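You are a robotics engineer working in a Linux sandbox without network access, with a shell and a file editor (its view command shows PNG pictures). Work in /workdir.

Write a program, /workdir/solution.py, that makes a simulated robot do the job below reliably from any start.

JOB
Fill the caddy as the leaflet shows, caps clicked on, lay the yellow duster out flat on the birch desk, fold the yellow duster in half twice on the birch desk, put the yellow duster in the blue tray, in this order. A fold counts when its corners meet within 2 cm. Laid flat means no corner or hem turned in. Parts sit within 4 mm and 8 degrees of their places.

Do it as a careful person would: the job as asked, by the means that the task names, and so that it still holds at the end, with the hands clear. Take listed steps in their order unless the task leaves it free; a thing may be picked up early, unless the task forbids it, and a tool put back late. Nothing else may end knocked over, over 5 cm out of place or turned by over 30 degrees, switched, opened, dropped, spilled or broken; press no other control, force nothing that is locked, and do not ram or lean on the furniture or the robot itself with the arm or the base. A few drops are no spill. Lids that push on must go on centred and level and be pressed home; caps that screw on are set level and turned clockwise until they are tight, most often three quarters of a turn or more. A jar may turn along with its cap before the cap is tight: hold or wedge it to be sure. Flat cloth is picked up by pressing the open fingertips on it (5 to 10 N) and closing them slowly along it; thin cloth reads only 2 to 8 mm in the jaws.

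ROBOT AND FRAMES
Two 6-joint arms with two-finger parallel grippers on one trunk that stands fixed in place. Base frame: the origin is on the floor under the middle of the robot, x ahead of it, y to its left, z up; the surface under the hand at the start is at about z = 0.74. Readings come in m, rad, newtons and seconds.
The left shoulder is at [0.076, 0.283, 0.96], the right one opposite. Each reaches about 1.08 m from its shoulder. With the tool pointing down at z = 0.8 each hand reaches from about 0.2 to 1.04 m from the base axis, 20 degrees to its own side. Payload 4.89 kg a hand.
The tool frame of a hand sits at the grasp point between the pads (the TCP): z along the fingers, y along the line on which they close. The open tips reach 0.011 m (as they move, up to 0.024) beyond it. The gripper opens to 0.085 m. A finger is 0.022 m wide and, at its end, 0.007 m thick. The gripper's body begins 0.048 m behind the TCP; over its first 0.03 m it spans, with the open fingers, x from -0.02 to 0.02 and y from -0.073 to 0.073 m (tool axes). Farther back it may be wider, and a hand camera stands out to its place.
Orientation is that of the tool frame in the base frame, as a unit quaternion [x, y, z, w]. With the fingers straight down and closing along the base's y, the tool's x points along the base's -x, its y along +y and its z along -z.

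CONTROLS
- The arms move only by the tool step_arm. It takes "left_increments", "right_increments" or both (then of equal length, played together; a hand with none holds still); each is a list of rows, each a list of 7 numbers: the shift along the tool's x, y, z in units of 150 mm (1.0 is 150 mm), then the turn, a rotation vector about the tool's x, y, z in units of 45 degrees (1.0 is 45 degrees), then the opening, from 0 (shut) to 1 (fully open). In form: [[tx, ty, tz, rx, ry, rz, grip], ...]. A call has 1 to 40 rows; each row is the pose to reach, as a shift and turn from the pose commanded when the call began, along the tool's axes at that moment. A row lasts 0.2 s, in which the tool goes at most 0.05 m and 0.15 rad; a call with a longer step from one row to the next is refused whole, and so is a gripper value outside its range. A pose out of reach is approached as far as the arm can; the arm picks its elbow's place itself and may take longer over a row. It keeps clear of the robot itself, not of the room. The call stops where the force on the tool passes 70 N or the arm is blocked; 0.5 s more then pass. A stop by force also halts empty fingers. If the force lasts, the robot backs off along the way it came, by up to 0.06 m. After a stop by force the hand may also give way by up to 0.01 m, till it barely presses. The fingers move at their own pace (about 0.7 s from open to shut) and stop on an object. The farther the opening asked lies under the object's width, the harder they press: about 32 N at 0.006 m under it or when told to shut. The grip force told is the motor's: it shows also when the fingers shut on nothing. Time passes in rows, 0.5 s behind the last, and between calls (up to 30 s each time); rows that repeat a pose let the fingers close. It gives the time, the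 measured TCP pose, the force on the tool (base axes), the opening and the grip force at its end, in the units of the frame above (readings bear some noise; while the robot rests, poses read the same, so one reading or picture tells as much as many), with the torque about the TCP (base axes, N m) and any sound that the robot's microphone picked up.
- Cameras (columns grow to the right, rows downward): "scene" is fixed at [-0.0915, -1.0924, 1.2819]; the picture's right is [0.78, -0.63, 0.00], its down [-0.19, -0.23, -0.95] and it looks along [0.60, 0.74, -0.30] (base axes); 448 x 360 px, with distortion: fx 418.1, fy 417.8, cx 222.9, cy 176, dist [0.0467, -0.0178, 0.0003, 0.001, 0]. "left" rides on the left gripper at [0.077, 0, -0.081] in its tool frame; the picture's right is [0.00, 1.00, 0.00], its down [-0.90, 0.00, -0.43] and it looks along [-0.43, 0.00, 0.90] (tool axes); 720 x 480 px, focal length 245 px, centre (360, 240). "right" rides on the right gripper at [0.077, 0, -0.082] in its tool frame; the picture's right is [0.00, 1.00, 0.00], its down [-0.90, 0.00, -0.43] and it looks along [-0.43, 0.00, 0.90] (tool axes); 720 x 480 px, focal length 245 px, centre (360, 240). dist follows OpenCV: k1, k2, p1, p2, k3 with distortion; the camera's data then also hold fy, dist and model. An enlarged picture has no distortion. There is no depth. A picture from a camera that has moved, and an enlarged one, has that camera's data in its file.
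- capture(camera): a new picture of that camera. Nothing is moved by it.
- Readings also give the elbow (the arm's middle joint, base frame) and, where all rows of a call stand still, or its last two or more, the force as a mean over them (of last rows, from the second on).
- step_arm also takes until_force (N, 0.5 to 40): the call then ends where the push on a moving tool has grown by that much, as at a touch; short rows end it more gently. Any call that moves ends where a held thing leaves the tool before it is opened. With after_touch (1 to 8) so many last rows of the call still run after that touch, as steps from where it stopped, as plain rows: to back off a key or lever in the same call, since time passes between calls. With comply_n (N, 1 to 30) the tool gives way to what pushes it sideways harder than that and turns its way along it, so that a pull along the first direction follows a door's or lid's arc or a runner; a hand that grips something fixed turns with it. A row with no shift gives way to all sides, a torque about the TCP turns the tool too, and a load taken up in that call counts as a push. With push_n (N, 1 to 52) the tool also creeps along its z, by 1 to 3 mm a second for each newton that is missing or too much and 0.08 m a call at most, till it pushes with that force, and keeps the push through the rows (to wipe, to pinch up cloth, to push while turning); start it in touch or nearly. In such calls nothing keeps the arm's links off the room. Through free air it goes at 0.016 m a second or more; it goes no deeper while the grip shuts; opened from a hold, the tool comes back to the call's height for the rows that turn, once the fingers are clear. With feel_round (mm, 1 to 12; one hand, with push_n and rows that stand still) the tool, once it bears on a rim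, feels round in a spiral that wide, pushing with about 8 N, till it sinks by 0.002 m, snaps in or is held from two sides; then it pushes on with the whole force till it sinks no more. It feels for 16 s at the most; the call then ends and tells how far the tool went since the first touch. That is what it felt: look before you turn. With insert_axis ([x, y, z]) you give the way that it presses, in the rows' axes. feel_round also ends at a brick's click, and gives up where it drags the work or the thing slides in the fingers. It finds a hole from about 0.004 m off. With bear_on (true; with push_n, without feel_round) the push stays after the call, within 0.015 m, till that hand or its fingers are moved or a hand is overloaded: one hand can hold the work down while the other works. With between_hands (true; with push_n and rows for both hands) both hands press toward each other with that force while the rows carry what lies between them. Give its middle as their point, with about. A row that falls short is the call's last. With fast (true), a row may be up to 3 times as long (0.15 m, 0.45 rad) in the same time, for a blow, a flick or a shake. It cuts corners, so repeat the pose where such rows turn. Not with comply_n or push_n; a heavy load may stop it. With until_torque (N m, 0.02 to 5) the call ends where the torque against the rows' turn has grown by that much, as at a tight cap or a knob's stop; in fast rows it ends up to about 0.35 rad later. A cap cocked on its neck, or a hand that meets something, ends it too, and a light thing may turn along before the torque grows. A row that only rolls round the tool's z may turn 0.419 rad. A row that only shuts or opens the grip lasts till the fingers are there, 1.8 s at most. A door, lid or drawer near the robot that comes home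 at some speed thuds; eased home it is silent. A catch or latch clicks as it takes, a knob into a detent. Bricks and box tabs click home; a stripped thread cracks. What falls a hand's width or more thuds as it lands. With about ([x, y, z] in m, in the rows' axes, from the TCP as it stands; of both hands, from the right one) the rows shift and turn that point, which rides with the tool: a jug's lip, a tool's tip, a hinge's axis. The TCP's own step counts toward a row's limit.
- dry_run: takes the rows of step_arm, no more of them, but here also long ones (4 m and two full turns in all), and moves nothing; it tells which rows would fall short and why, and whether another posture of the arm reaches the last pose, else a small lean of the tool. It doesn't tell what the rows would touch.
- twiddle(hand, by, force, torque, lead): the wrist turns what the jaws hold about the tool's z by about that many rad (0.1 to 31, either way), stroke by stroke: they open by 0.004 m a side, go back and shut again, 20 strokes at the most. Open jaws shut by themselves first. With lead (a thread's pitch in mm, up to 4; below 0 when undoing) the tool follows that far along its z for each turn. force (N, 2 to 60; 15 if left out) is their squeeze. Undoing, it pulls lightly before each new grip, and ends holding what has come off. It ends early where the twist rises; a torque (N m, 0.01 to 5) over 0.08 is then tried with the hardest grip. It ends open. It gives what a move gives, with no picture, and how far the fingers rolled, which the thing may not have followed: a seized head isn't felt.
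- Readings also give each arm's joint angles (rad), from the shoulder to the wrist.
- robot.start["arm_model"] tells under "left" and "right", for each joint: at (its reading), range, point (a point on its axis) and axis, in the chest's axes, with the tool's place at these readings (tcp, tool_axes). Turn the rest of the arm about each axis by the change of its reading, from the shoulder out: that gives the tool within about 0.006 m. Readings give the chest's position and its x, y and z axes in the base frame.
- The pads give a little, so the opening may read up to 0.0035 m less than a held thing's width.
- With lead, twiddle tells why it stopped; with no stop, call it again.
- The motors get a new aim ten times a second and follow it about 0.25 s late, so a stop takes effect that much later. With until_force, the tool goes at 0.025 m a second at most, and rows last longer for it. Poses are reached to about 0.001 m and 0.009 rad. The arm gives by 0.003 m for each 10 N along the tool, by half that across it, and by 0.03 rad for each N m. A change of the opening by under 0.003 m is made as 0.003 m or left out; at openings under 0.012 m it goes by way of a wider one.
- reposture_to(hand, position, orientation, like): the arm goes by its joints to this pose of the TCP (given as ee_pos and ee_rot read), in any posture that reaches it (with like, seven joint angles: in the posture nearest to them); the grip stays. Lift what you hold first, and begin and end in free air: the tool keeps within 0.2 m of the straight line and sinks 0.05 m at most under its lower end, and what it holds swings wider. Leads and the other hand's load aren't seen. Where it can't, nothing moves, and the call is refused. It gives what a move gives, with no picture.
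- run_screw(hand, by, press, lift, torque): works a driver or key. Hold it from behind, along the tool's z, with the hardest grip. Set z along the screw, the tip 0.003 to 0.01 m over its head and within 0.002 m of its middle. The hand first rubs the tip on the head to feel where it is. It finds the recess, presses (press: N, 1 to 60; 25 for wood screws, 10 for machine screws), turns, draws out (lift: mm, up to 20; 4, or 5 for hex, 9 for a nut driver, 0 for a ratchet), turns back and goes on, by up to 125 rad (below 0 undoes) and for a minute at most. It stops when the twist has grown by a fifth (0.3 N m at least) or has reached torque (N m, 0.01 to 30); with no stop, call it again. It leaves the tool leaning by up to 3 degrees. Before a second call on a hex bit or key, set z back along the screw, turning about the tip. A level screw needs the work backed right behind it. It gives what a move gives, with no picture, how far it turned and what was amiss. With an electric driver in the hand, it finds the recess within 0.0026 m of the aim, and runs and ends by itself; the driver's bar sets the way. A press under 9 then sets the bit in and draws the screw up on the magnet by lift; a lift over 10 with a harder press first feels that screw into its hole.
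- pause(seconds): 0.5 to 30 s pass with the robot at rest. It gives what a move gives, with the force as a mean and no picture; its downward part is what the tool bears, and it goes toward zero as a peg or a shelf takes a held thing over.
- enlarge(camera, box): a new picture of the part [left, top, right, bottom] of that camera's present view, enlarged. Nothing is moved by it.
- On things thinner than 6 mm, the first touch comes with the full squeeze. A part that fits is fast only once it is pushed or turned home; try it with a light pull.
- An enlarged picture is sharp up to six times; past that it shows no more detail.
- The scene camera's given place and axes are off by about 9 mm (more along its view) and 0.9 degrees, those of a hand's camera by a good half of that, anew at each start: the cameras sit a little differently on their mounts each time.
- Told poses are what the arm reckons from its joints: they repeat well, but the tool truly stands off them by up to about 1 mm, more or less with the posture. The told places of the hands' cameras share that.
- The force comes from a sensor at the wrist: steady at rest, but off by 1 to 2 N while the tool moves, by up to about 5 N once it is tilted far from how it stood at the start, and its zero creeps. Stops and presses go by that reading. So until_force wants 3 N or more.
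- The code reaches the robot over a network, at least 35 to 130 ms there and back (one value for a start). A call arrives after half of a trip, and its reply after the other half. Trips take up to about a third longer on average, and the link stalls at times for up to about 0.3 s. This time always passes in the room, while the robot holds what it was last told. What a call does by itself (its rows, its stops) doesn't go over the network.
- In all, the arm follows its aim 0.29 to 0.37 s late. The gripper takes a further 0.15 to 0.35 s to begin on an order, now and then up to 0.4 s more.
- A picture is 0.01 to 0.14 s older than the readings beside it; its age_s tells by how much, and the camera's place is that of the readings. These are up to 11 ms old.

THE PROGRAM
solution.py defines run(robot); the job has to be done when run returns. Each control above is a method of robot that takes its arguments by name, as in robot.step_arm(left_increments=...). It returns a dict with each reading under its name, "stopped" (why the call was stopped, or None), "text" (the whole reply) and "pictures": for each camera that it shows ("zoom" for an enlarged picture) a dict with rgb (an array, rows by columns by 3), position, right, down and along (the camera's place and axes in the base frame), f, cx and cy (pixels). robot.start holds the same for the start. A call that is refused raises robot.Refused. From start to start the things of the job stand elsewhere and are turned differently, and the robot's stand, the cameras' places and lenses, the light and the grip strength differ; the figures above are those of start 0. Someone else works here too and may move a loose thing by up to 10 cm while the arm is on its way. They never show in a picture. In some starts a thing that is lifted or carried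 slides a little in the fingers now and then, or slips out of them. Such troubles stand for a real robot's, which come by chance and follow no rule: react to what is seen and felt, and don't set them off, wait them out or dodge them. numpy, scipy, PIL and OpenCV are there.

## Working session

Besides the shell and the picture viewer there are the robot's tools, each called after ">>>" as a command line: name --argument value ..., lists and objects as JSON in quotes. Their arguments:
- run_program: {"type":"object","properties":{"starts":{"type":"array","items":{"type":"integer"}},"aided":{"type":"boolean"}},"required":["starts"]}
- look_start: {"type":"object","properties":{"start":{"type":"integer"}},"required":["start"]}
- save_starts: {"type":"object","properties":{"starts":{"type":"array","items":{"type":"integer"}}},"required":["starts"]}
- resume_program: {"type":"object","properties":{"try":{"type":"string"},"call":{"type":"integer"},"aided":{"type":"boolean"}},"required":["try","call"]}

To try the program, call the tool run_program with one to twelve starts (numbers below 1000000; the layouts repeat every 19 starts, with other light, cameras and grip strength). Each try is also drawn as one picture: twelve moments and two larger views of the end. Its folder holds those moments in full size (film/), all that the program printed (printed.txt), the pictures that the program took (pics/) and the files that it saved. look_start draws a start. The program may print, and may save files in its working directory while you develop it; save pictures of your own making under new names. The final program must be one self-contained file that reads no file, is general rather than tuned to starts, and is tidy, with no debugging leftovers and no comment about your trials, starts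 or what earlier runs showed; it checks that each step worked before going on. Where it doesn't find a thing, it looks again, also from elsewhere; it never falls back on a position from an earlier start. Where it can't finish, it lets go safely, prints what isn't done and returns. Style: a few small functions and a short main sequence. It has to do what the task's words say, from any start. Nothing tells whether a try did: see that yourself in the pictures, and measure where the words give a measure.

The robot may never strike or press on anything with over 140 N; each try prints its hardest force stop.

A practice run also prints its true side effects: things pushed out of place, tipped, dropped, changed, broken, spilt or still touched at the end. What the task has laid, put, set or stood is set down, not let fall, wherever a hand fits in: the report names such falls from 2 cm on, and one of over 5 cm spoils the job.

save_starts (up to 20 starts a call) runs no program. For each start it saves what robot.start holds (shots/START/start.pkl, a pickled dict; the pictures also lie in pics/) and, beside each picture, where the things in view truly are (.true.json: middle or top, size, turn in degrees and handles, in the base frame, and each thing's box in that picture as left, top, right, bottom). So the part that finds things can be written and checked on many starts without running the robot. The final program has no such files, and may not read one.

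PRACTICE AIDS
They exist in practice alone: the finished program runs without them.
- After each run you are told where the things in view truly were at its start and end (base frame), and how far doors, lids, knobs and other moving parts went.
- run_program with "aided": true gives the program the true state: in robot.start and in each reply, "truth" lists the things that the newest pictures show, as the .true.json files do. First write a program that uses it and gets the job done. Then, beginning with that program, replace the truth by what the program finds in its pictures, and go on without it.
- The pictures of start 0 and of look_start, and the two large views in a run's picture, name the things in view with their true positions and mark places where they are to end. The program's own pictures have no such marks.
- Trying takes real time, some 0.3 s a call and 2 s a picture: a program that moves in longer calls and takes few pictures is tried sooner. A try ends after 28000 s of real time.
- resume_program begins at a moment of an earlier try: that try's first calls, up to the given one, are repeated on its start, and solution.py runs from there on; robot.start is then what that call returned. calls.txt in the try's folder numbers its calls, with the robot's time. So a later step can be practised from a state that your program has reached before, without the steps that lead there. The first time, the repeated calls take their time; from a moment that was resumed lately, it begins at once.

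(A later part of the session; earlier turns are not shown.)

```bash
cd /workdir; cat src/g_cloth.py
```

```text
# ---------------------------------------------------------------- the duster

SIDE = 0.35
PINCH = 0.04
INSET = 0.033
TOUCH = DESK + 0.026
SLOWLY = 0, 0, *np.linspace(0, 1, 9), 1
SIZES = (SIDE, SIDE), (SIDE, SIDE / 2), (SIDE / 2, SIDE / 2)
CELL = 0.005
GRID = np.stack(np.meshgrid(np.arange(0.37, 0.95, CELL), np.arange(-0.5, 0.7, CELL), [DESK], indexing="ij"), -1)[:, :, 0]


@dataclass
class Tip:
    """A point of the duster's outline that juts out, the outline both ways from it, and how much it looks like a corner."""
    place: np.ndarray
    inward: np.ndarray
    angle: float
    ways: tuple
    corner: float


@dataclass
class Grip:
    place: np.ndarray
    inward: np.ndarray


class Lane:
    """The clear strip of desk on which the duster is worked, and what stands beside it."""

    def __init__(self, things):
        self.things, self.blocked = things, np.zeros(GRID.shape[:2], bool)
        self.middle, self.room = np.array([0.63, 0.06, DESK]), None

    def update(self, view):
        hidden = ndimage.binary_dilation(view.shows("yellow", GRID) > 0, iterations=3)
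        self.blocked = np.where(hidden, self.blocked, ndimage.binary_opening(view.shows("birch", GRID) == 0, np.ones((3, 3))))
        self.room = ndimage.distance_transform_edt(~self.blocked) * CELL
        xs, ys = GRID[:, 0, X], GRID[0, :, Y]
        across = ndimage.distance_transform_edt(~self.blocked[(xs > 0.48) & (xs < 0.82)].any(0))
        best = np.argmax(across * (abs(ys - 0.06) < 0.13))
        edge = max(0.4, xs[(xs < 0.48) & self.blocked[:, best]].max(initial=0))
        self.middle = np.array([edge + 0.205, ys[best], DESK])
        log('lane', r3(self.middle), across[best] * CELL)  # dev

    def distance(self, points):
        """Whatever is neither bare desk nor duster counts as 3 cm high."""
        cells = (points[:, :2] - GRID[0, 0, :2]).T / CELL
        return np.hypot(ndimage.map_coordinates(self.room, cells, order=1), np.maximum(points[:, Z] - DESK - 0.03, 0))

    def admits(self, hand, hand_pose):
        return reaches(hand, lifted(hand_pose, 0.84)) and clearance(hand_pose, [self, *self.things]) > 0.005


def outline_of(view, colour, z):
    """The outline of the largest patch of this colour, anticlockwise, with a point every 2 mm."""
    mask = cv2.morphologyEx(view.mask(colour).astype(np.uint8), cv2.MORPH_CLOSE, np.ones((5, 5)))
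    contours = cv2.findContours(mask, cv2.RETR_EXTERNAL, cv2.CHAIN_APPROX_NONE)[0]
    if not contours:
        return None
    points = view.on_plane(max(contours, key=cv2.contourArea)[:, 0] + 0.5, z)
    points = ndimage.gaussian_filter1d(points, 1.0, axis=0, mode="wrap")[::1 if area(points) > 0 else -1]
    closed = np.vstack([points, points[:1]])
    along = np.r_[0, np.cumsum(norm(np.diff(closed, axis=0)))]
    return np.transpose([np.interp(np.arange(0, along[-1], 0.002), along, column) for column in closed.T])


def area(outline):
    return cv2.contourArea(outline[:, :2].astype(np.float32), True)


def straight_run(points):
    """How far the points go on nearly straight from the first: the index of the last of them."""
    for count in range(6, len(points) // 2):
        chord = points[count] - points[0]
        if abs(np.cross(unit(chord), points[:count] - points[0])[:, 2]).max() > 0.003 + 0.03 * norm(chord):
            break
    return int(((points[:count] - points[0]) @ unit(points[count * 2 // 3] - points[0])).argmax())


def tips_of(outline):
    ahead, behind = (unit(np.roll(outline, k, 0) - outline) for k in (-14, 14))
    angles = np.arctan2(np.cross(ahead, behind)[:, 2], (ahead * behind).sum(1)) % (2 * np.pi)
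    tips = []
    for k in np.flatnonzero((angles == ndimage.minimum_filter1d(angles, 21, mode="wrap")) & (angles < 2.6)):
        ways = np.roll(outline, -k, 0), np.roll(outline, -k - 1, 0)[::-1]
        edges = [way[:straight_run(way) + 1] for way in ways]
        first, second = (unit(edge[min(len(edge) - 1, 25)] - edge[min(len(edge) - 2, 3)]) for edge in edges)
        angle = np.arccos(first @ second)
        corner = np.exp(-((angle - np.pi / 2) / 0.2) ** 2) * min(1, min(map(len, edges)) / 30)
        tips.append(Tip(outline[k], unit(ahead[k] + behind[k]), angle, ways, corner))
    return tips


def pairs_of(tips):
    """Pairs of grips with their worth: the two ends of a hem, a corner and a point along its edge, a corner and any tip."""
    for tip in tips:
        first = Grip(tip.place + INSET * tip.inward, tip.inward)
        for way, sense in zip(tip.ways, (1, -1)):
            edge = way[:straight_run(way) + 1]
            end = min(tips, key=lambda other: norm(other.place - edge[-1]))
            if norm(end.place - edge[-1]) < 0.025:
                edge = edge[:norm(edge - end.place).argmin() + 1]
            length = norm(edge[-1] - edge[0])
            if not 0.2 < length < 0.375:
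                edge = way[:np.argmax(norm(way - tip.place) > 0.24) + 1]
            along = unit(edge[-1] - edge[max(0, len(edge) - 30)])
            across = sense * np.cross(UP, along)
            if 0.31 < length < 0.375 and end.angle < 2.0:
                inward = unit(unit(across - along) + end.inward)
                yield 2 * tip.corner + end.corner + 0.5, "hem", first, Grip(edge[-1] + INSET * inward, inward)
            if len(edge) > 1:
                second = Grip(edge[-1] - 0.02 * along + 0.03 * across, across)
                yield (2 * tip.corner + length, "part", first, second) if 0.2 < length < 0.375 else (1.5 * tip.corner - 0.4 + length, "side", first, second)
        for other in tips:
            if 0.2 < norm(other.place - tip.place) < 0.42:
                diagonal = unit(other.place - tip.place) @ tip.inward > 0.985
                yield 1.5 * tip.corner - 0.35 - 0.5 * diagonal, "any", first, Grip(other.place + INSET * other.inward, other.inward)


def line_of(poses):
    """The middle of the line between the two hands, its angle from the y axis and its length."""
    between = (poses["left"] - poses["right"])[:2]
    return (poses["left"] + poses["right"])[:3] / 2, wrap(heading(between) - np.pi / 2), norm(between)


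def swung(poses, middle, z, slant=0.0, width=None, lean=0.0):
    """The two hands moved as one, so that the line between them has this middle, height and slant."""
    _, old_slant, old_width = line_of(poses)
    half = (width or old_width) / 2 * towards(slant + np.pi / 2)
    return {hand: pose(np.r_[middle[:2], z] + SIDES[hand] * half, p[YAW] + slant - old_slant, p[GAP], (0, -lean))
            for hand, p in poses.items()}


def apart(poses):
    """The gap between the two hands and their cameras, seen from above."""
    left, right = ([p[:3], p[:3] + 0.065 * attitude(p).apply([1, 0, 0])] for p in poses.values())
    return min(norm((a - b)[:2]) for a in left for b in right) - 0.125


def under_forearm(hand, place, other):
    """Whether a hand at `other` would stand in the way of the arm that reaches to `place`."""
    forward, offset = unit((place - (0.06, 0.42 * SIDES[hand], 0)) * (1, 1, 0)), other - place
    return offset @ forward < 0.08 and -SIDES[hand] * np.cross(forward, offset)[2] < 0.11 + 0.05 * (offset @ forward < -0.05)


def by_hand(*grips):
    return dict(zip(SIDES, sorted(grips, key=lambda grip: -grip.place[Y])))


def poses_at(grip, gap=PINCH):
    """The hand's poses over a grip at which the fingers close along its direction."""
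    yaws = (heading(grip.inward) + np.pi / 2) % np.pi + np.pi * np.arange(-2, 2)
    return [pose((*grip.place[:2], TOUCH + 0.003), yaw, gap) for yaw in sorted(yaws, key=abs)]


def hands_for(lane, grips, way):
    """Poses of the two hands at their grips from which they can go the way; None if there are none."""
    places = [grip.place for grip in grips.values()]
    if under_forearm("left", *places) or under_forearm("right", *places[::-1]):
        return None
    choices = [[p for p in poses_at(grips[hand]) if lane.admits(hand, p)] for hand in SIDES]
    options = [dict(zip(SIDES, pair)) for pair in product(*choices)]
    for poses in sorted(options, key=lambda poses: -min(apart(poses), 0.06)):
        if apart(poses) > 0 and all(lane.admits(hand, step[hand]) for step in way(poses) for hand in SIDES):
            return poses


def together(arms, steps, **options):
    return arms.move(**{hand: [step[hand] for step in steps] for hand in steps[0]}, **options)


def pinch(arms, poses, shifts, least=0.0017, push=8):
    """Press the open fingertips on the cloth and close them slowly, each hand shifting by its shift. True if all hold."""
    together(arms, [{hand: but(p, z=0.89) for hand, p in poses.items()}])
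    for attempt in range(3):
        if not together(arms, [{hand: but(p, z=0.795) for hand, p in poses.items()}]):
            return False
        together(arms, [poses], step=0.005, until_force=10)
        start = {hand: arms.aim[hand] for hand in poses}
        if max(p[Z] for p in start.values()) > TOUCH + 0.018:
            return False
        together(arms, [{h: but(p, shifts[h] * p[GAP] / 2 * part, gap=p[GAP] * (1 - part)) for h, p in start.items()}
                        for part in SLOWLY], push_n=push)
        together(arms, [{hand: but(arms.aim[hand], 0.006 * UP) for hand in poses}])
        log('PINCH', attempt, [(h[0], arms.now[h + '_opening'], arms.now[h + '_grasp_force']) for h in poses])  # dev
        poses = {h: but(p, 0.004 * shifts[h], gap=p[GAP] + 0.006) for h, p in poses.items() if arms.now[h + "_opening"] < least}
        if not poses:
            return True
    return False


def unpinch(arms, shifts):
    """Open the fingertips while they press on the cloth, which draws the pinched pleat flat."""
    here = {hand: arms.aim[hand] for hand in shifts}
    together(arms, [{h: but(p, shifts[h] * part, gap=0.046 * part) for h, p in here.items()} for part in SLOWLY], push_n=5)


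def let_go(arms, hands, gap=PINCH):
    here = {hand: but(arms.aim[hand], gap=max(gap, arms.aim[hand][GAP])) for hand in hands}
    together(arms, [here, {hand: lifted(p, 0.89) for hand, p in here.items()}])


def look_down(arms, middle):
    together(arms, [{hand: but(arms.aim[hand], z=max(arms.aim[hand][Z], 0.89)) for hand in SIDES},
                    {"left": pose((middle[X] - 0.02, middle[Y], 1.14)), "right": pose((0.5, middle[Y] - 0.4, 1.0), gap=PINCH)}])
    return arms.look([144, 0, 576, 288])


def trail_out(arms, lane, outline):
    """Lift the duster by one point and trail it over the desk, so that its lowest corner comes to lie alone."""
    grips = [Grip(tip.place + 0.028 * tip.inward, tip.inward) for tip in RANDOM.permutation(tips_of(outline))]
    options = [(hand, grip, p) for grip in grips for hand in SIDES for p in poses_at(grip) if lane.admits(hand, p)]
    grip = Grip(outline.mean(0), towards(RANDOM.uniform(0, np.pi)))
    options += [(hand, grip, p) for hand in SIDES for p in poses_at(grip) if reaches(hand, p) and clearance(p, lane.things) > 0.005]
    if not options:
        raise Trouble("the duster lies where no hand can take it")
    hand, grip, start = options[0]
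    log('  pair 0 trail', hand, r3(grip.place[:2]))  # dev
    if hand == "right":
        arms.move(left=[pose((0.5, 0.5, 1.1))])
    drawn = towards(0.8 * SIDES[hand])
    if held := pinch(arms, {hand: start}, {hand: grip.inward}):
        top, end, lean = lane.middle - 0.19 * drawn, lane.middle + 0.19 * drawn, 0.6 * np.cross(drawn * (1, -1, 0), UP)
        way = (top, 1.2, lean), (top, 1.2, lean), (top, 1.14, lean), (end - 0.06 * drawn, 0.81, (0, 0)), (end, TOUCH + 0.012, (0, 0))
        arms.move(**{hand: [but(arms.aim[hand], z=0.92)] + [pose((*place[:2], z), 0.0, 0.0, lean) for place, z, lean in way]})
    let_go(arms, [hand])
    return drawn if held else None


def spread(arms, lane, first, second, slack):
    """Lift the duster by a corner and a second grip, let it hang free and draw it out with the held hem leading.

    Gives the way it was drawn, or None where the hands can't take it so.
    """
    grips = by_hand(first, second)
    normal = np.cross(grips["left"].place - grips["right"].place, UP)
    homeward = not slack and (first.inward + second.inward) @ normal > 0
    drawn, lean = towards(np.pi * homeward), 0.75 * homeward

    def way(poses):
        width = min(line_of(poses)[2], 0.32)
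        middle = lane.middle + (0, np.sign((first.place - second.place)[Y]) * max(0, 0.275 - width) / 2, 0)
        return [swung(poses, middle + along * drawn, z, 0, width, lean * (z > 1)) for along, z in
                ((-0.195, 1.13), (-0.195, 1.09), (0.06, 0.82), (0.14, TOUCH + 0.02), (0.128, TOUCH + 0.002))]

    if not (poses := hands_for(lane, grips, way)):
        return None
    if not pinch(arms, poses, {hand: grip.inward for hand, grip in grips.items()}):
        let_go(arms, SIDES)
        return 0 * drawn
    held, top = dict(arms.aim), line_of(way(poses)[0])[0]
    middle, slant, width = line_of(held)
    width = min(width, 0.32)
    together(arms, [swung(held, middle, 0.82, slant, width)] + [
        swung(held, middle + (top - middle) * part, 0.84 + 0.29 * min(1, 1.4 * part), slant * (1 - part), width, lean * part)
        for part in (0.25, 0.5, 0.75, 1, 1, 1)])
    if slack and width < 0.31:
        together(arms, [swung(held, top, 1.13, 0, min(0.32, width + 0.1))], step=0.004, until_force=3)
        held = swung(held, top, 1.13, 0, line_of(arms.aim)[2] - 0.006)
    log('HANG', homeward, round(width, 3), round(line_of(held)[2], 3), [(arms.now[h + '_opening'], arms.now[h + '_grasp_force']) for h in SIDES])  # dev
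    together(arms, way(held)[1:-1])
    together(arms, way(held)[-1:], step=0.004, until_force=8)
    unpinch(arms, {hand: 0.012 * drawn - 0.023 * towards(heading(grip.inward) - slant) for hand, grip in grips.items()})
    return drawn


def corners_of(outline):
    """The corners of a four-sided outline, where the lines of its sides cross, and how far the outline stays from each."""
    rough = cv2.boxPoints(cv2.minAreaRect(outline[:, :2].astype(np.float32)))
    marks = np.sort([norm(outline[:, :2] - corner).argmin() for corner in rough])
    lines = []
    for start, end in zip(marks, np.r_[marks[1:], marks[0] + len(outline)]):
        side = outline[np.linspace(start, end, 41)[3:-3].astype(int) % len(outline), :2]
        normal = np.linalg.svd(side - side.mean(0))[2][1]
        lines.append(np.r_[normal, -normal @ side.mean(0)])
    crossings = np.cross(np.roll(lines, 1, 0), lines)
    corners = np.c_[crossings[:, :2] / (crossings[:, 2:] + 1e-9), np.full(4, outline[0, Z])]
    return corners, norm(outline[:, None] - corners).min(0)


def is_sheet(outline, length, width, slack):
    """Whether the outline is that of a rectangle of this size with its corners out."""
    corners, missing = corners_of(outline)
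    sides = norm(corners - np.roll(corners, 1, 0))
    sides = np.roll(sides, -sides.argmax())
    log('sheet', r3(sides), r3(missing), round(area(outline) / length / width, 3), r3(corners[:, :2]))  # dev
    return (abs(sides - (length, width) * 2).max() < slack and missing.max() < slack
            and abs(area(outline) / (length * width) - 1) < slack / width)


def see_cloth(arms, lane):
    for shift in ((0, 0, 0), (-0.1, 0.2, 0), (-0.1, -0.2, 0)):
        view = look_down(arms, lane.middle + shift)
        lane.update(view)
        outline = outline_of(view, "yellow", DESK + 0.003)
        d = true('yellow duster'); SEEN[0] += 1; snap(view, f'look{SEEN[0]}'); log('LOOK', SEEN[0], 'call', CALLS[0], 't', arms.now['t'], d and (d['lies_open'], d['top_z'], d['own_corners']))  # dev
        if outline is not None:
            pickle.dump((outline, d, np.clip(view.rgb, 0, 255).astype(np.uint8), view.eye, view.axes, view.f, view.centre), open(f'o{SEEN[0]}.pkl', 'wb'))  # dev
            return outline
    raise Trouble("the duster wasn't found")


def open_out(arms, lane, outline, drawn, whim):
    """One step toward a flat duster, by the most promising grips. Gives the way it was drawn."""
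    tips = tips_of(outline)
    log('  tips', [(r3(t.place[:2]), round(np.degrees(t.angle)), round(t.corner, 2)) for t in tips])  # dev
    if drawn is not None and tips:
        min(tips, key=lambda tip: tip.place @ drawn).corner += 0.4 * norm(drawn)
        for worth, kind, first, second in sorted(pairs_of(tips), key=lambda pair: whim * RANDOM.random() - pair[0]):
            if worth > 0.3 and (drawn := spread(arms, lane, first, second, kind in ("side", "any"))) is not None:
                log('  pair', round(worth, 2), kind, r3(first.place[:2]), r3(second.place[:2]))  # dev
                return drawn
    return trail_out(arms, lane, outline)


def fold(arms, lane, corners, end_slant, least):
    """Pinch the middles of the left and right sides, lift the duster so that its halves hang together, and draw it down."""
    middles, sides = (corners + np.roll(corners, 1, 0)) / 2, corners - np.roll(corners, 1, 0)
    k = int(abs(sides[1, X]) > abs(sides[0, X]))
    crease, drawn = unit(middles[k + 2] - middles[k]), towards(end_slant)
    grips = by_hand(*(Grip(middles[j] + sense * 0.013 * crease, unit(sides[j])) for j, sense in ((k, 1), (k + 2, -1))))
    start, end = lane.middle - (0.17 if end_slant else 0.25) * drawn, lane.middle + 0.08 * drawn
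    places = [(start, 0.97), (start, 0.935), (start + 0.07 * drawn, 0.91)] if end_slant else [(start, 0.97), (start, 0.935), (start + 0.07 * drawn, 0.91)]

    def way(poses):
        return [swung(poses, place, z, end_slant, line_of(poses)[2] - 0.004) for place, z in places + [(end - 0.05 * drawn, 0.8), (end, TOUCH + 0.008)]]

    if not (poses := hands_for(lane, grips, way)):
        log('NOPLAN')  # dev
        return False
    gaps('before')  # dev
    if pinch(arms, poses, {hand: np.zeros(3) for hand in SIDES}, least):
        held = dict(arms.aim)
        arms.look(); gaps('pinched'); log('HANDS', r3(held['left'], 4), r3(held['right'], 4))  # dev
        middle, slant, width = line_of(held)
        together(arms, [swung(held, middle + (start - middle) * part, 0.97, slant + (end_slant - slant) * part, width - 0.004)
                        for part in (0, 0.25, 0.5, 0.75, 1, 1, 1)], step=0.03)
        arms.look(); gaps('hang'); log('HANG fold', [(arms.now[h + '_opening'], arms.now[h + '_grasp_force']) for h in SIDES])  # dev
        together(arms, way(held)[1:], step=0.03)
        arms.look(); gaps('laid')  # dev
    let_go(arms, SIDES, gap=0.02)
    return True


def see_tray(arms, lane):
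    """The tray's middle, and the direction of its axis that is nearest to straight ahead."""
    together(arms, [{"left": pose((0.6, lane.middle[Y] - 0.12, 1.14)), "right": pose((0.3, -0.65, 1.05), gap=PINCH)}])
    outline = outline_of(arms.look([0, 0, 450, 300]), "blue", DESK + 0.02)
    middle, size, angle = cv2.minAreaRect(outline[:, :2].astype(np.float32))
    log('TRAY', r3(middle), r3(size), angle, true('blue tray'))  # dev
    return np.r_[middle, DESK], towards(wrap(4 * np.radians(angle)) / 4)


def stow(arms, lane, corners):
    """Pinch the folded duster by its last crease and draw it over the rim into the tray."""
    tray, drawn = see_tray(arms, lane)
    middles = (corners + np.roll(corners, 1, 0)) / 2
    crease = max(middles, key=lambda middle: middle[X])
    inward = unit(corners.mean(0) - crease)
    arms.move(left=[pose((0.5, 0.5, 1.1))])
    start = pose((*(crease + 0.003 * inward)[:2], TOUCH + 0.006), wrap(heading(-inward)) + np.pi / 2, 0.034, 0.08 * np.cross(inward, UP))
    if pinch(arms, {"right": start}, {"right": inward}, 0.0035, 6):
        yaw = heading(drawn) + np.pi / 2
        way = (-0.17, 0.95), (-0.17, 0.95), (-0.17, 0.915), (-0.09, 0.9), (0.03, 0.81), (0.08, TOUCH + 0.014)
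        arms.move(right=[but(arms.aim["right"], 0.06 * inward, z=0.86), but(arms.aim["right"], 0.08 * inward, z=0.95)]
                  + [pose((*(tray + along * drawn)[:2], z), yaw, 0.0) for along, z in way[:2]], step=0.03)
        log('HANG', arms.now['right_opening'], true('yellow duster') and true('yellow duster')['own_corners'])  # dev
        arms.move(right=[pose((*(tray + along * drawn)[:2], z), yaw, 0.0) for along, z in way[2:]], step=0.025)
    let_go(arms, ["right"], gap=0.03)


def tidy_duster(arms, lane):
    """Look at the duster and do what its shape calls for, till it lies folded in the tray."""
    stage, drawn, widest, stale = None, None, 0.0, 0
    for attempt in range(16):
        outline = see_cloth(arms, lane)
        shapes = [0] if stage is None else [stage + 1, stage]
        stage = next((k for k in shapes if k < 3 and is_sheet(outline, *SIZES[k], 0.012)), None)
        if stage is None and len(shapes) > 1: gaps('bad'); return  # dev
        if stage is None:
            widest, stale = (area(outline), 0) if area(outline) > 1.1 * widest else (widest, stale + 1)
            if stale > 2 and widest < 0.75 * SIDE ** 2:
                drawn, widest = None, 0.0
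            drawn = open_out(arms, lane, outline, drawn, 0.3 + 0.4 * stale)
        elif stage < 2:
            gaps(f'stage{stage}')  # dev
            fold(arms, lane, corners_of(outline)[0], *((-1.35, 0.0017), (0.0, 0.003))[stage])
        else:
            gaps('stage2')  # dev
            stow(arms, lane, corners_of(outline)[0])
            see_tray(arms, lane); v = arms.look([0, 0, 450, 300]); gaps('tray'); SEEN[0] += 1; snap(v, f'look{SEEN[0]}'); log('LOOK', SEEN[0])  # dev
            log(is_sheet(outline_of(v, 'yellow', DESK + 0.008), SIDE / 2, SIDE / 2, 0.014))  # dev
            return
```

```bash
cd /workdir; cat src/b_view.py src/d_arms.py
```

```text
# ---------------------------------------------------------------- pictures

CAMERA = np.array([0.077, 0, -0.081])


class View:
    """A picture of the left hand's camera. Its mount error and the desk's colour are shared."""
    mount = np.zeros(6)
    birch = np.ones(3)

    def __init__(self, picture, place, turn):
        self.rgb = cv2.GaussianBlur(picture["rgb"].astype(np.float32), (0, 0), 0.9)
        self.told_eye = place + turn.apply(CAMERA)
        self.told_axes = np.array([picture[k] for k in ("right", "down", "along")])
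        self.f, self.centre = picture["f"], np.array([picture["cx"], picture["cy"]])
        self.masks = {}

    @property
    def eye(self):
        return self.told_eye + View.mount[:3] @ self.told_axes

    @property
    def axes(self):
        return Rotation.from_rotvec(View.mount[3:]).as_matrix().T @ self.told_axes

    def project(self, points):
        seen = (points - self.eye) @ self.axes.T
        return self.centre + self.f * seen[..., :2] / np.maximum(seen[..., 2:], 1e-3)

    def on_plane(self, pixels, z):
        rays = np.c_[(pixels - self.centre) / self.f, np.ones(len(pixels))] @ self.axes
        return self.eye + rays * ((z - self.eye[2]) / np.minimum(rays[:, 2], -1e-3))[:, None]

    def mask(self, colour):
        if not self.masks:
            red, green, blue = np.log((self.rgb + 4) / (View.birch + 4)).transpose(2, 0, 1)
            for name, mask in colours(red - green, blue - green, green).items():
                self.masks[name] = cv2.morphologyEx(mask.astype(np.float32), cv2.MORPH_OPEN, np.ones((3, 3)))
        return self.masks[colour]

    def colours_at(self, points):
        return self.rgb[tuple(np.clip(self.project(points)[:, ::-1].astype(int), 0, np.array(self.rgb.shape[:2]) - 1).T)]

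    def shows(self, colour, points):
        """1 where the points have this colour, 0 where they have another, 0.5 where they can't be seen."""
        mask, pixels = self.mask(colour), self.project(points)
        inside = ((pixels >= 0) & (pixels < mask.shape[::-1])).all(-1)
        column, row = np.moveaxis(np.where(inside[..., None], pixels, 0).astype(int), -1, 0)
        return np.where(inside, mask[row, column], 0.5)

    def explain(self, hull, colours):
        """Take a thing's pixels out of these colours' masks, so that nothing else is seen in them."""
        for colour in colours:
            cv2.fillConvexPoly(self.mask(colour), cv2.convexHull(self.project(hull).astype(np.int32)), 0.5)

    def edges(self, pixels, normals, reach):
        """The strongest edge near each pixel along its normal, and how clear it is (0 to 1)."""
        steps = np.linspace(-reach, reach, 41)
        places = (pixels[:, None] + normals[:, None] * steps[:, None] - 0.5).astype(np.float32)
        strip = cv2.remap(self.rgb, places[..., 0], places[..., 1], cv2.INTER_LINEAR, borderValue=(np.nan,) * 3)
        slope = np.nan_to_num(norm(ndimage.gaussian_filter1d(strip, max(1, 20 / reach), axis=1, order=1))) * 20 / reach
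        peak = (slope[:, 1:-1] >= slope[:, :-2]) & (slope[:, 1:-1] >= slope[:, 2:])
        best = (peak * (np.sqrt(slope) * np.exp(-(steps / reach) ** 2))[:, 1:-1]).argmax(1) + 1
        before, at, after = (slope[np.arange(len(best)), best + k] for k in (-1, 0, 1))
        between = np.clip(0.5 * (before - after) / np.minimum(before - 2 * at + after, -1e-6), -1, 1)
        return pixels + normals * (steps[best] + between * reach / 20)[:, None], np.clip(at / 4 - 0.25, 0, 1) * peak.any(1)


def colours(warm, cool, light):
    """Colour masks from log ratios to the desk: red to green, blue to green, and green itself."""
    return {
        "birch": (abs(warm) < 0.12) & (abs(cool) < 0.13) & (light > -0.6),
        "clutter": (cool > 0.13) | (abs(warm) > 0.3),
        "yellow": (-cool - 1.5 * warm > 0.24) & (abs(warm) < 0.25) & (cool < -0.2) & (light > -2.3),
        "red": warm > 0.42,
        "green": (warm < -0.27) & (cool < 0.08),
        "blue": (warm < -0.33) & (cool > 0.42),
        "white": (warm > -0.21) & (warm < -0.05) & (cool > 0.05) & (cool < 0.28) & (light > -0.55),
        "brown": (warm > -0.04) & (warm < 0.16) & (abs(cool) < 0.14) & (light < -0.33),
        "dark": (warm > -0.23) & (warm < 0.05) & (cool > 0.1) & (cool < 0.36) & (light < -0.38),
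    }


# ---------------------------------------------------------------- the arms

JAW = 0.085
SIDES = {"left": 1, "right": -1}
FINGERS_DOWN = Rotation.from_quat([0, 1, 0, 0])


def pose(place, yaw=0.0, gap=JAW, lean=(0.0, 0.0)):
    """A hand's place, lean (a level rotation vector), yaw and opening. At yaw 0 the camera is on the robot's side."""
    return np.r_[place[:3], lean[:2], yaw, gap].astype(float)


def but(old, shift=(0, 0, 0), z=None, gap=None):
    new = old + np.r_[shift, np.zeros(4)]
    new[Z], new[GAP] = new[Z] if z is None else z, new[GAP] if gap is None else gap
    return new


def attitude(hand_pose):
    return Rotation.from_rotvec(np.r_[hand_pose[3:5], 0]) * Rotation.from_rotvec(UP * hand_pose[YAW]) * FINGERS_DOWN


def pose_of(place, turn, gap):
    down = turn.apply(UP)
    lean = unit(np.cross(-UP, down)) * np.arccos(np.clip(-down[2], -1, 1))
    return pose(place, (Rotation.from_rotvec(-lean) * turn * FINGERS_DOWN.inv()).as_rotvec()[2], gap, lean)


def reaches(hand, hand_pose):
    """Whether the wrist stays within the arm's length and the last joint within its range."""
    wrist = hand_pose[:3] - 0.242 * attitude(hand_pose).apply(UP) - (0.06, 0.42 * SIDES[hand], 0.96)
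    out = np.sqrt(max(norm(wrist[:2]) ** 2 - 0.127 ** 2, 0))
    swing = heading(wrist) + SIDES[hand] * np.arctan2(0.127, out)
    return np.hypot(out, wrist[2] + 0.1) < 0.9 and np.hypot(out - 0.1, wrist[2] + 0.1) < 0.795 and abs(hand_pose[YAW] - swing) < 2.95


def hand_shape(gap):
    """Balls (x, y, z and radius, in the tool's frame) that cover the fingers, the gripper's body and its camera."""
    tip, inner = 0.024 - 0.013 * (gap / JAW) ** 2, gap / 2
    finger = [(x, inner + 0.004, z, 0.004) for x in (-0.007, 0, 0.007) for z in np.arange(tip - 0.004, -0.016, -0.006)]
    finger += [(x, inner + 0.01, tip - 0.042, 0.01) for x in (-0.005, 0.005)] + [(0, inner + 0.016, tip - 0.06, 0.017)]
    finger += [(0, y, -0.068, 0.02) for y in (0.012, 0.032, 0.053)]
    body = [(0, 0, z, 0.045) for z in (-0.122, -0.16, -0.2, -0.25)] + [(0.05, 0, -0.11, 0.025), (0.083, 0, -0.097, 0.03)]
    return np.vstack([finger, np.multiply(finger, (1, -1, 1, 1)), body])


def clearance(hand_pose, things):
    """The least distance from the hand to the things."""
    balls = hand_shape(hand_pose[GAP])
    centres = hand_pose[:3] + attitude(hand_pose).apply(balls[:, :3])
    return min([(thing.distance(centres) - balls[:, 3]).min() for thing in things], default=1.0)


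class Arms:
    """Moves the hands along poses given in the base frame."""

    def __init__(self, robot):
        self.robot, self.now, self.snapped = robot, robot.start, False
        if 'left_ee_pos' not in self.now: self.now = robot.pause(seconds=0.5)  # dev
        self.aim = {hand: self.read(hand) for hand in SIDES}

    def read(self, hand):
        return pose_of(self.now[hand + "_ee_pos"], Rotation.from_quat(self.now[hand + "_ee_rot"]), self.now[hand + "_opening"])

    def force(self, hand):
        return np.array(self.now[hand + "_contact_force"])

    def paths(self, ways, step):
        """The ways of the hands, cut into steps that a row allows."""
        ways = {hand: np.vstack([self.aim[hand], way]) for hand, way in ways.items()}
        legs = np.array([np.diff(way, axis=0) for way in ways.values()])
        counts = np.maximum(norm(legs[..., :3]) / step, (norm(legs[..., 3:5]) + abs(legs[..., YAW])) / 0.145).max(0).astype(int) + 1
        marks = np.concatenate([k + np.arange(1, count + 1) / count for k, count in enumerate(counts)])
        return {hand: np.c_[np.transpose([np.interp(marks, np.arange(len(way)), column) for column in way.T[:GAP]]),
                            way[np.ceil(marks - 1e-9).astype(int), GAP]] for hand, way in ways.items()}

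    def rows(self, paths):
        rows = {}
        for hand, path in paths.items():
            start, back = self.aim[hand][:3], attitude(self.aim[hand]).inv()
            rows[hand + "_increments"] = [np.r_[back.apply(p[:3] - start) / 0.15, (back * attitude(p)).as_rotvec() / (np.pi / 4),
                                                np.clip(p[GAP] / JAW, 0, 1)].tolist() for p in path]
        return rows

    def move(self, step=0.045, **options):
        """Follow the poses listed for `left` and `right`. False where the move was stopped or fell short."""
        paths = self.paths({hand: options.pop(hand) for hand in SIDES if hand in options}, step)
        while left_over := min(map(len, paths.values())):
            turned = np.max([norm(p[:, 3:5] - self.aim[h][3:5]) + abs(p[:, YAW] - self.aim[h][YAW]) for h, p in paths.items()], axis=0)
            count = min(40, left_over, np.r_[turned > 2.9, True].argmax())
            self.now = self.robot.step_arm(**self.rows({hand: path[:count] for hand, path in paths.items()}), **options)
            arrived, self.snapped = not self.now["stopped"], self.snapped or "heard: snap" in self.now["text"]
            for hand, path in paths.items():
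                wanted, reached = path[count - 1], but(self.read(hand), gap=path[count - 1][GAP])
                reached[YAW] = wanted[YAW] + wrap(reached[YAW] - wanted[YAW])
                off = max(norm((reached - wanted)[:3]), 0.13 * norm((reached - wanted)[3:]))
                note(self, hand, count, wanted, reached)  # dev
                pressing = norm(self.force(hand)) > 6 and not self.now["stopped"] and "push_n" not in options
                self.aim[hand] = wanted if pressing else reached if off > 0.0015 else (wanted + reached) / 2
                arrived = arrived and ("push_n" in options or off < 0.015)
            if not arrived:
                return False
            paths = {hand: path[count:] for hand, path in paths.items()}
        return True

    def look(self, box=None):
        reply = self.robot.enlarge(camera="left", box=[int(v) for v in box]) if box else self.robot.capture(camera="left")
        TRUTH[:] = reply.get('truth', TRUTH)  # dev
        return View(reply["pictures"]["zoom" if box else "left"], self.read("left")[:3], attitude(self.read("left")))

    def look_at(self, point, size):
        """An enlarged picture that shows `size` metres round the point."""
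        x, y, z = attitude(self.aim["left"]).inv().apply(point - self.aim["left"][:3]) - CAMERA
        depth = max(0.9 * z - 0.43 * x, 0.05)
        half = np.clip(245 * size / 2 / depth, 40, 240) * np.array([1.5, 1])
        middle = np.clip((360, 240) + 245 * np.array([y, -0.9 * x - 0.43 * z]) / depth, half, (720, 480) - half)
        return self.look([*(middle - half), *(middle + half)])
```

```bash
cd /workdir; cat src/e_survey.py src/f_caddy.py
```

```text
# ---------------------------------------------------------------- filling the caddy

WIDE = [150, 0, 570, 280]


def park(arms, y=-0.4):
    arms.move(right=[but(arms.aim["right"], z=max(arms.aim["right"][Z], 0.85)), pose((0.5, y, 1.05))])


def circle(arms, middle, turn=0.0):
    """Three views from high up, of the desk round `middle`."""
    views = []
    for yaw in (1.4 + turn, turn, turn - 1.4):
        place = np.r_[middle[:2], 1.11] - 0.05 * towards(yaw)
        arms.move(left=[but(arms.aim["left"], z=max(arms.aim["left"][Z], 0.95)), pose(place, yaw)])
        views.append(arms.look(WIDE))
    return views


def meet_caddy(arms):
    """Learn the desk's colour, find the caddy and, on it, how the camera sits on the hand."""
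    for middle in ((0.62, 0.35), (0.62, 0.15), (0.6, 0.55), (0.66, 0.35)):
        arms.move(left=[pose((*middle, 1.12))])
        view = arms.look([120, 0, 600, 320])
        desk = view.colours_at(np.c_[RANDOM.uniform((0.47, 0.0), (0.85, 0.55), (3000, 2)), np.full(3000, DESK)])
        View.birch = np.median(desk[(desk[:, 0] > 1.05 * desk[:, 2]) & (desk[:, 2] > 0.5 * desk[:, 1])], axis=0)
        caddy = find_caddy(view, (0.02, 0.02, 0.02, 0, 0, 0.2))
        if caddy:
            views = []
            for z, yaw in ((1.04, 1.3), (0.92, 1.6), (0.92, 0.0), (0.92, -1.6), (1.04, -1.3)):
                arms.move(left=[pose((*caddy.middle[:2], z), yaw)] * 2)
                views.append(arms.look_at(caddy.middle, 0.21))
            if caddy := calibrate(views):
                return caddy
    raise Trouble("the caddy wasn't found")


def explain(views, things):
    for view in views:
        for thing in things:
            if isinstance(thing, Caddy):
                view.explain(thing.hull(0.006), ("dark", "brown"))
            else:
                view.explain(thing.hull(0.002), {*thing.solid.paints, "dark"} - {None})


def survey(arms, bench, attempt=0):
    """Find all parts that are not yet in the caddy; each attempt looks from elsewhere."""
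    views = bench.views = circle(arms, ((0.59, 0.41), (0.57, 0.3), (0.6, 0.52), (0.66, 0.4))[attempt], 0.4 * (attempt % 2))
    bench.loose.clear()
    explain(views, bench.things())
    for solid in (BLOWER, MISTER, TUBE, BRUSH, BLUE_CAP, GREEN_CAP):
        if solid not in bench.placed and (part := find_part(solid, views, bench.things())):
            bench.loose[solid] = part
            explain(views, [part])
            compare('survey', part)  # dev


BOARD = DESK + 0.006
FLOOR = DESK + 0.005
CARRY = 0.88
GRIPS = {MISTER: 0.058, TUBE: 0.055, BRUSH: 0.058, BLOWER: 0.055, BLUE_CAP: 0.017, GREEN_CAP: 0.014}
SEATS = {BLUE_CAP: (MISTER, 0.082, 0.094), GREEN_CAP: (TUBE, 0.072, 0.081)}
ORDER = MISTER, TUBE, BLUE_CAP, GREEN_CAP, BRUSH, BLOWER
SPINS = np.linspace(-np.pi, np.pi, 36, endpoint=False)


@dataclass
class Bench:
    """Where the caddy and its parts were last seen."""
    caddy: Caddy
    loose: dict
    placed: dict
    views: list

    def things(self, *but_for):
        return [self.caddy] + [part for solid, part in {**self.loose, **self.placed}.items() if solid not in but_for]


@dataclass
class Fingers:
    """The fingers, as something that hides what lies behind it."""
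    hand_pose: np.ndarray

    def holds(self, points):
        x, y, z = np.moveaxis((points - self.hand_pose[:3]) @ attitude(self.hand_pose).as_matrix(), -1, 0)
        return (abs(x) < 0.014) & (abs(y) > self.hand_pose[GAP] / 2 - 0.002) & (z < 0.026)


def tipping(start, end):
    """The least rotation that takes one direction to the other."""
    normal = np.cross(start, end) + (1e-9, 0, 0)
    return Rotation.from_rotvec(unit(normal) * np.arctan2(norm(normal), start @ end))


def holding(held, foot, axis, spin, gap):
    """The hand's pose at which a part, given in the tool's frame, has this foot and axis."""
    turn = tipping(UP, axis) * Rotation.from_rotvec(UP * spin) * tipping(FINGERS_DOWN.apply(held.axis), UP) * FINGERS_DOWN
    return pose_of(foot - turn.apply(held.foot), turn, gap)


def carried(hand_pose, held):
    return Part(held.solid, hand_pose[:3] + attitude(hand_pose).apply(held.foot), attitude(hand_pose).apply(held.axis))


def in_hand(hand_pose, part):
    back = attitude(hand_pose).inv()
    return Part(part.solid, back.apply(part.foot - hand_pose[:3]), back.apply(part.axis))


def backed(hand_pose, by):
    return but(hand_pose, -by * attitude(hand_pose).apply(UP))


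def lifted(hand_pose, z):
    return but(hand_pose, z=max(hand_pose[Z], z))


def room(hand_pose, things, ground):
    """How clear the hand is, up to 12 mm, of the things and the ground, here and on its way in."""
    if norm(hand_pose[3:5]) > 1.0 or not reaches("left", hand_pose) or not reaches("left", but(hand_pose, z=0.96)):
        return -1.0
    balls = hand_shape(hand_pose[GAP])
    above = (hand_pose[Z] + attitude(hand_pose).apply(balls[:, :3])[:, Z] - balls[:, 3]).min() - ground
    return min(0.012, 3 * (above - 0.001), *(clearance(backed(hand_pose, by), things) for by in (0, 0.03, 0.06)))


def plan_grasp(part, things):
    """The best pose to take a part at, such that the hand can then hold it upright or, if it stands on its head, level."""
    solid, ground, options = part.solid, max(part.hull()[:, Z].min(), DESK), []
    gap = 2 * solid.radii.max() + 0.016
    level = GRIPS[solid] if part.tilt < 2.2 else solid.length - GRIPS[solid]
    leans = (0.0, 0.3, 0.55) if part.tilt < 0.5 else (0.4, 0.65, 0.9) if part.tilt < 2.2 else (2.25, 2.45)
    for lean in {*leans, *np.negative(leans)}:
        for depth in (0.012, 0.018) if part.tilt > 0.5 else (0.012,):
            axis = np.array([np.sin(lean), 0, -np.cos(lean)])
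            held = Part(solid, depth * UP - level * axis, axis)
            for spin in SPINS:
                grasp = holding(held, part.foot, part.axis, spin, gap)
                uneven = abs(attitude(grasp).apply([0, 1, 0])[Z])
                if uneven < 0.3:
                    cost = 0.01 * abs(lean) + 0.004 * norm(grasp[3:5]) + 0.01 * uneven + 0.3 * depth + 0.0005 * abs(grasp[YAW])
                    options.append((room(grasp, things, ground) - cost, grasp))
    worth, grasp = max(options, key=lambda option: option[0])
    log('grasp', solid.name, round(worth, 4), r3(grasp), round(room(grasp, things, ground), 4))  # dev
    return grasp if room(grasp, things, ground) > 0 else None


def plan_spin(held, foot, things, liked):
    """The spin about the upright at which the hand has most room to set the held part's foot there, and that room."""
    gap = 2 * held.solid.radii.max() + 0.012
    worths = [room(holding(held, foot, UP, spin, gap), things, DESK) - 0.002 * abs(wrap(spin - liked)) for spin in SPINS]
    return SPINS[np.argmax(worths)], max(worths)


def settled(part, views, others):
    """A part that is nearly upright stands on the desk or on the board."""
    if part.tilt > 0.13:
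        return part
    foot = np.r_[part.middle[:2], BOARD if part.foot[Z] > DESK + 0.003 else DESK]
    return refine(Part(part.solid, foot, UP), views, others, (0.01, 0.01, 0, 0, 0, 0), (3, 2, 1))[0]


def walk_round(arms, middle, z, size):
    """Three views of what lies at `middle`, from all round."""
    views = []
    for yaw in np.array([2.0, 0, -2.0]) * (1 if arms.aim["left"][YAW] > 0 else -1):
        arms.move(left=[lifted(arms.aim["left"], z), pose(np.r_[middle[:2], z] - 0.02 * towards(yaw), yaw)])
        views.append(arms.look_at(middle, size))
    return views


def look_closely(arms, bench, solid):
    """Look at a loose part from near by. Where it isn't there, search the desk again."""
    for attempt in range(5):
        if expected := bench.loose.get(solid):
            views = walk_round(arms, expected.middle, 0.92, 0.2)
            explain(views, bench.things(solid))
            if part := find_part(solid, views, bench.things(solid), expected):
                compare('close', part); keep(views, solid, bench)  # dev
                bench.loose[solid] = settled(part, views, bench.things(solid))
                compare('settled', bench.loose[solid])  # dev
                return bench.loose[solid]
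        survey(arms, bench, attempt % 4)
    raise Trouble(f"the {solid.name} wasn't found")


def take(arms, bench, part):
    """Grasp a part and lift it. Gives it in the tool's frame, or None."""
    solid, grasp = part.solid, plan_grasp(part, bench.things(part.solid))
    if grasp is None:
        raise Trouble(f"there is no room to take the {solid.name}")
    over = backed(grasp, solid.length - GRIPS[solid] + 0.045)
    arms.move(left=[lifted(arms.aim["left"], 0.92), lifted(over, 0.92), over, over])
    seen, rating = rated(part, [arms.look_at(part.middle, 0.15)], bench.things(solid), reaches=(2, 1))
    log('still', round(rating, 2), r3((seen.middle - part.middle) * 1e3, 1))  # dev
    if rating < 0.7:
        return None
    if not arms.move(left=[grasp], step=0.005, until_force=5):
        arms.move(left=[backed(arms.aim["left"], 0.004)])
    here = arms.aim["left"]
    if norm(here[:3] - grasp[:3]) < 0.009:
        arms.move(left=[but(here, gap=2 * solid.radius(GRIPS[solid]) + 0.004), but(here, gap=0.0), but(here, gap=0.0)])
        held = in_hand(arms.read("left"), part)
        if grips(arms, solid):
            arms.move(left=[but(here, 0.03 * UP, gap=0.0)], step=0.012)
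            del bench.loose[solid]
            return Part(solid, held.foot * (1, 0, 1), unit(held.axis * (1, 0, 1)))
    arms.move(left=[but(here, gap=grasp[GAP]), but(here, gap=grasp[GAP]), over])
    return None


def grips(arms, solid):
    return arms.now["left_opening"] > 0.8 * solid.radius(GRIPS[solid])


def carry(arms, held, goal):
    """Carry the held part to high over the goal. False if it was lost on the way."""
    start = arms.aim["left"]
    height = max(p[Z] + CARRY - carried(p, held).hull()[:, Z].min() for p in (start, goal))
    arms.move(left=[lifted(start, height), lifted(goal, height), lifted(goal, height)], step=0.035)
    return grips(arms, held.solid)


def lower(arms, goal, early):
    """Sink to the goal, the last part slowly and only till a touch. Gives the height that is left."""
    arms.move(left=[but(goal, early * UP)] * 2, step=0.02)
    arms.move(left=[but(goal, -0.004 * UP)], step=0.003, until_force=4)
    return arms.read("left")[Z] - goal[Z]


def release(arms, solid):
    eased = but(arms.aim["left"], z=arms.read("left")[Z] + 0.0005)
    opened = but(eased, gap=2 * solid.radii.max() + 0.012)
    away = backed(opened, solid.length - GRIPS[solid] + 0.03)
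    arms.move(left=[eased, eased, opened, opened, away, lifted(away, 0.92)], step=0.03)


def free_spot(bench, held):
    """A bare place on the desk where the held part can be stood, and the hand's pose for it."""
    spots = np.stack(np.meshgrid(np.arange(0.5, 0.76, 0.02), np.arange(0.1, 0.7, 0.02), [DESK]), -1).reshape(-1, 3)
    ring = spots[:, None] + np.array([0.035 * towards(angle) for angle in SPINS[::4]] + [np.zeros(3)])
    bare = np.max([view.shows("birch", ring) for view in bench.views], axis=0).min(1) == 1
    distances = np.min([thing.distance(spots + 0.02 * UP) for thing in bench.things()], axis=0)
    worths = np.minimum(distances, 0.1) - 0.1 * norm(spots - bench.caddy.middle) - ~bare
    for foot in spots[np.argsort(-worths)[:10]]:
        spin, worth = plan_spin(held, foot, bench.things(), 0.0)
        if worth > 0:
            break
    return holding(held, foot, UP, spin, 0.0)


def stand_up(arms, bench, held):
    """Stand the held part on the desk. One that is held on its head is laid on its side."""
    flank = np.cross(held.axis, (0, -np.sign(held.axis[X]), 0))
    goal = free_spot(bench, held if held.axis[Z] < 0 else Part(held.solid, held.middle - flank * held.solid.radii.max(), flank))
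    log('spot', r3(goal))  # dev
    if carry(arms, held, goal):
        lower(arms, but(goal, -0.004 * UP), 0.03)
        bench.loose[held.solid] = carried(arms.aim["left"], held)
        release(arms, held.solid)


def home(bench, solid):
    """Where the part's foot belongs, and how deep that is under the rim that it has to pass."""
    if solid in SEATS:
        owner, seat, rim = SEATS[solid]
        return bench.placed[owner].at(seat), rim - seat
    return np.r_[bench.caddy.at(HOLES[solid][0])[:2], FLOOR], CADDY_TOP - FLOOR


def track_caddy(bench, views, hiding=()):
    """Fit the caddy anew; what stands in it goes with it."""
    old, others = bench.caddy, [*bench.placed.values(), *bench.loose.values(), *hiding]
    new, met = refine(old, views, others, (0.01, 0.01, 0, 0, 0, 0.1), (5, 4, 3, 2, 1.2, 0.8))
    compare(f'tracked {met:.2f}', new)  # dev
    if met < 0.5:
        new = find_caddy(views[-1], (0.02, 0.02, 0, 0, 0, 0.2), hiding) or old
    turn = Rotation.from_rotvec(UP * (new.yaw - old.yaw))
    if norm(new.hull() - old.hull()).max() > 0.002:
        bench.placed = {s: Part(s, new.middle + turn.apply(p.foot - old.middle), turn.apply(p.axis)) for s, p in bench.placed.items()}
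    bench.caddy = new


def fit_in(arms, bench, held):
    """Put the held part into its hole or, if it is a cap, press it on till it snaps. False if it is still in the hand."""
    solid = held.solid
    spin, _ = plan_spin(held, home(bench, solid)[0], bench.things(), bench.caddy.yaw + np.pi)
    if not carry(arms, held, holding(held, home(bench, solid)[0], UP, spin, 0.0)):
        return True
    here = arms.read("left")
    track_caddy(bench, [view := arms.look_at(bench.caddy.middle, 0.3)], [Fingers(here), carried(here, held)])
    compare('reckoned', carried(here, held)); picture(view, 'hover', [bench.caddy, carried(here, held)], [Fingers(here)])  # dev
    foot, depth = home(bench, solid)
    goal = holding(held, foot, UP, spin, 0.0)
    arms.move(left=[lifted(goal, here[Z])])
    arms.snapped = False
    short = lower(arms, goal, depth + 0.02)
    log('SHORT', solid.name, round(1000 * short, 1))  # dev
    if short > depth - 0.002 and not arms.snapped:
        arms.move(left=[arms.aim["left"]] * 3, push_n=10, feel_round=4, insert_axis=attitude(goal).inv().apply(-UP).tolist())
        log('SHORT', solid.name, round(1000 * (arms.read('left')[Z] - goal[Z]), 1))  # dev
        if arms.read("left")[Z] - goal[Z] > short - 0.003 and not arms.snapped:
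            return False
    for deeper in (0.009, 0.015):
        if solid in CAPS and not arms.snapped:
            arms.move(left=[but(arms.aim["left"], z=goal[Z] - deeper)], step=0.002, until_force=30)
            log('SHORT', solid.name, round(1000 * (arms.read('left')[Z] - goal[Z]), 1), arms.force('left'))  # dev
    bench.placed[solid] = Part(solid, foot, UP)
    release(arms, solid)
    return True


def check_caddy(arms, bench):
    """Look at the caddy from all round. What doesn't sit in its place counts as loose again."""
    views = walk_round(arms, bench.caddy.middle + 0.04 * UP, 0.95, 0.22)
    track_caddy(bench, views)
    capped = [SEATS[cap][0] for cap in CAPS if cap in bench.placed]
    for solid in [solid for solid in ORDER if solid in bench.placed and solid not in capped]:
        part, rating = rated(bench.placed.pop(solid), views, bench.things(), slack=(0.004,) * 3 + (0.05,) * 3)
        foot = home(bench, solid)[0]
        compare(f'placed {rating:.2f} {r3((part.foot - foot) * 1e3, 1)}', part)  # dev
        if rating > 0.6 and norm(part.foot - foot) < 0.005 and part.tilt < 0.15:
            bench.placed[solid] = Part(solid, part.foot + part.axis * (foot[Z] - part.foot[Z]), part.axis)
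        else:
            bench.loose[solid] = part
    picture(views[1], 'check', bench.things())  # dev


def fill_caddy(arms, bench):
    for attempt in range(14):
        in_the_way = [solid for solid, part in bench.loose.items() if bench.caddy.distance(part.hull()).min() < 0.01]
        waiting = [solid for solid in ORDER if solid not in bench.placed]
        if not waiting:
            return
        part = look_closely(arms, bench, (in_the_way + waiting)[0])
        if held := take(arms, bench, part):
            if part.tilt > 0.5 or part.solid is not waiting[0] or not fit_in(arms, bench, held):
                stand_up(arms, bench, held)
            if part.tilt < 0.5 or in_the_way:
                check_caddy(arms, bench)
    raise Trouble("the caddy couldn't be filled")
```

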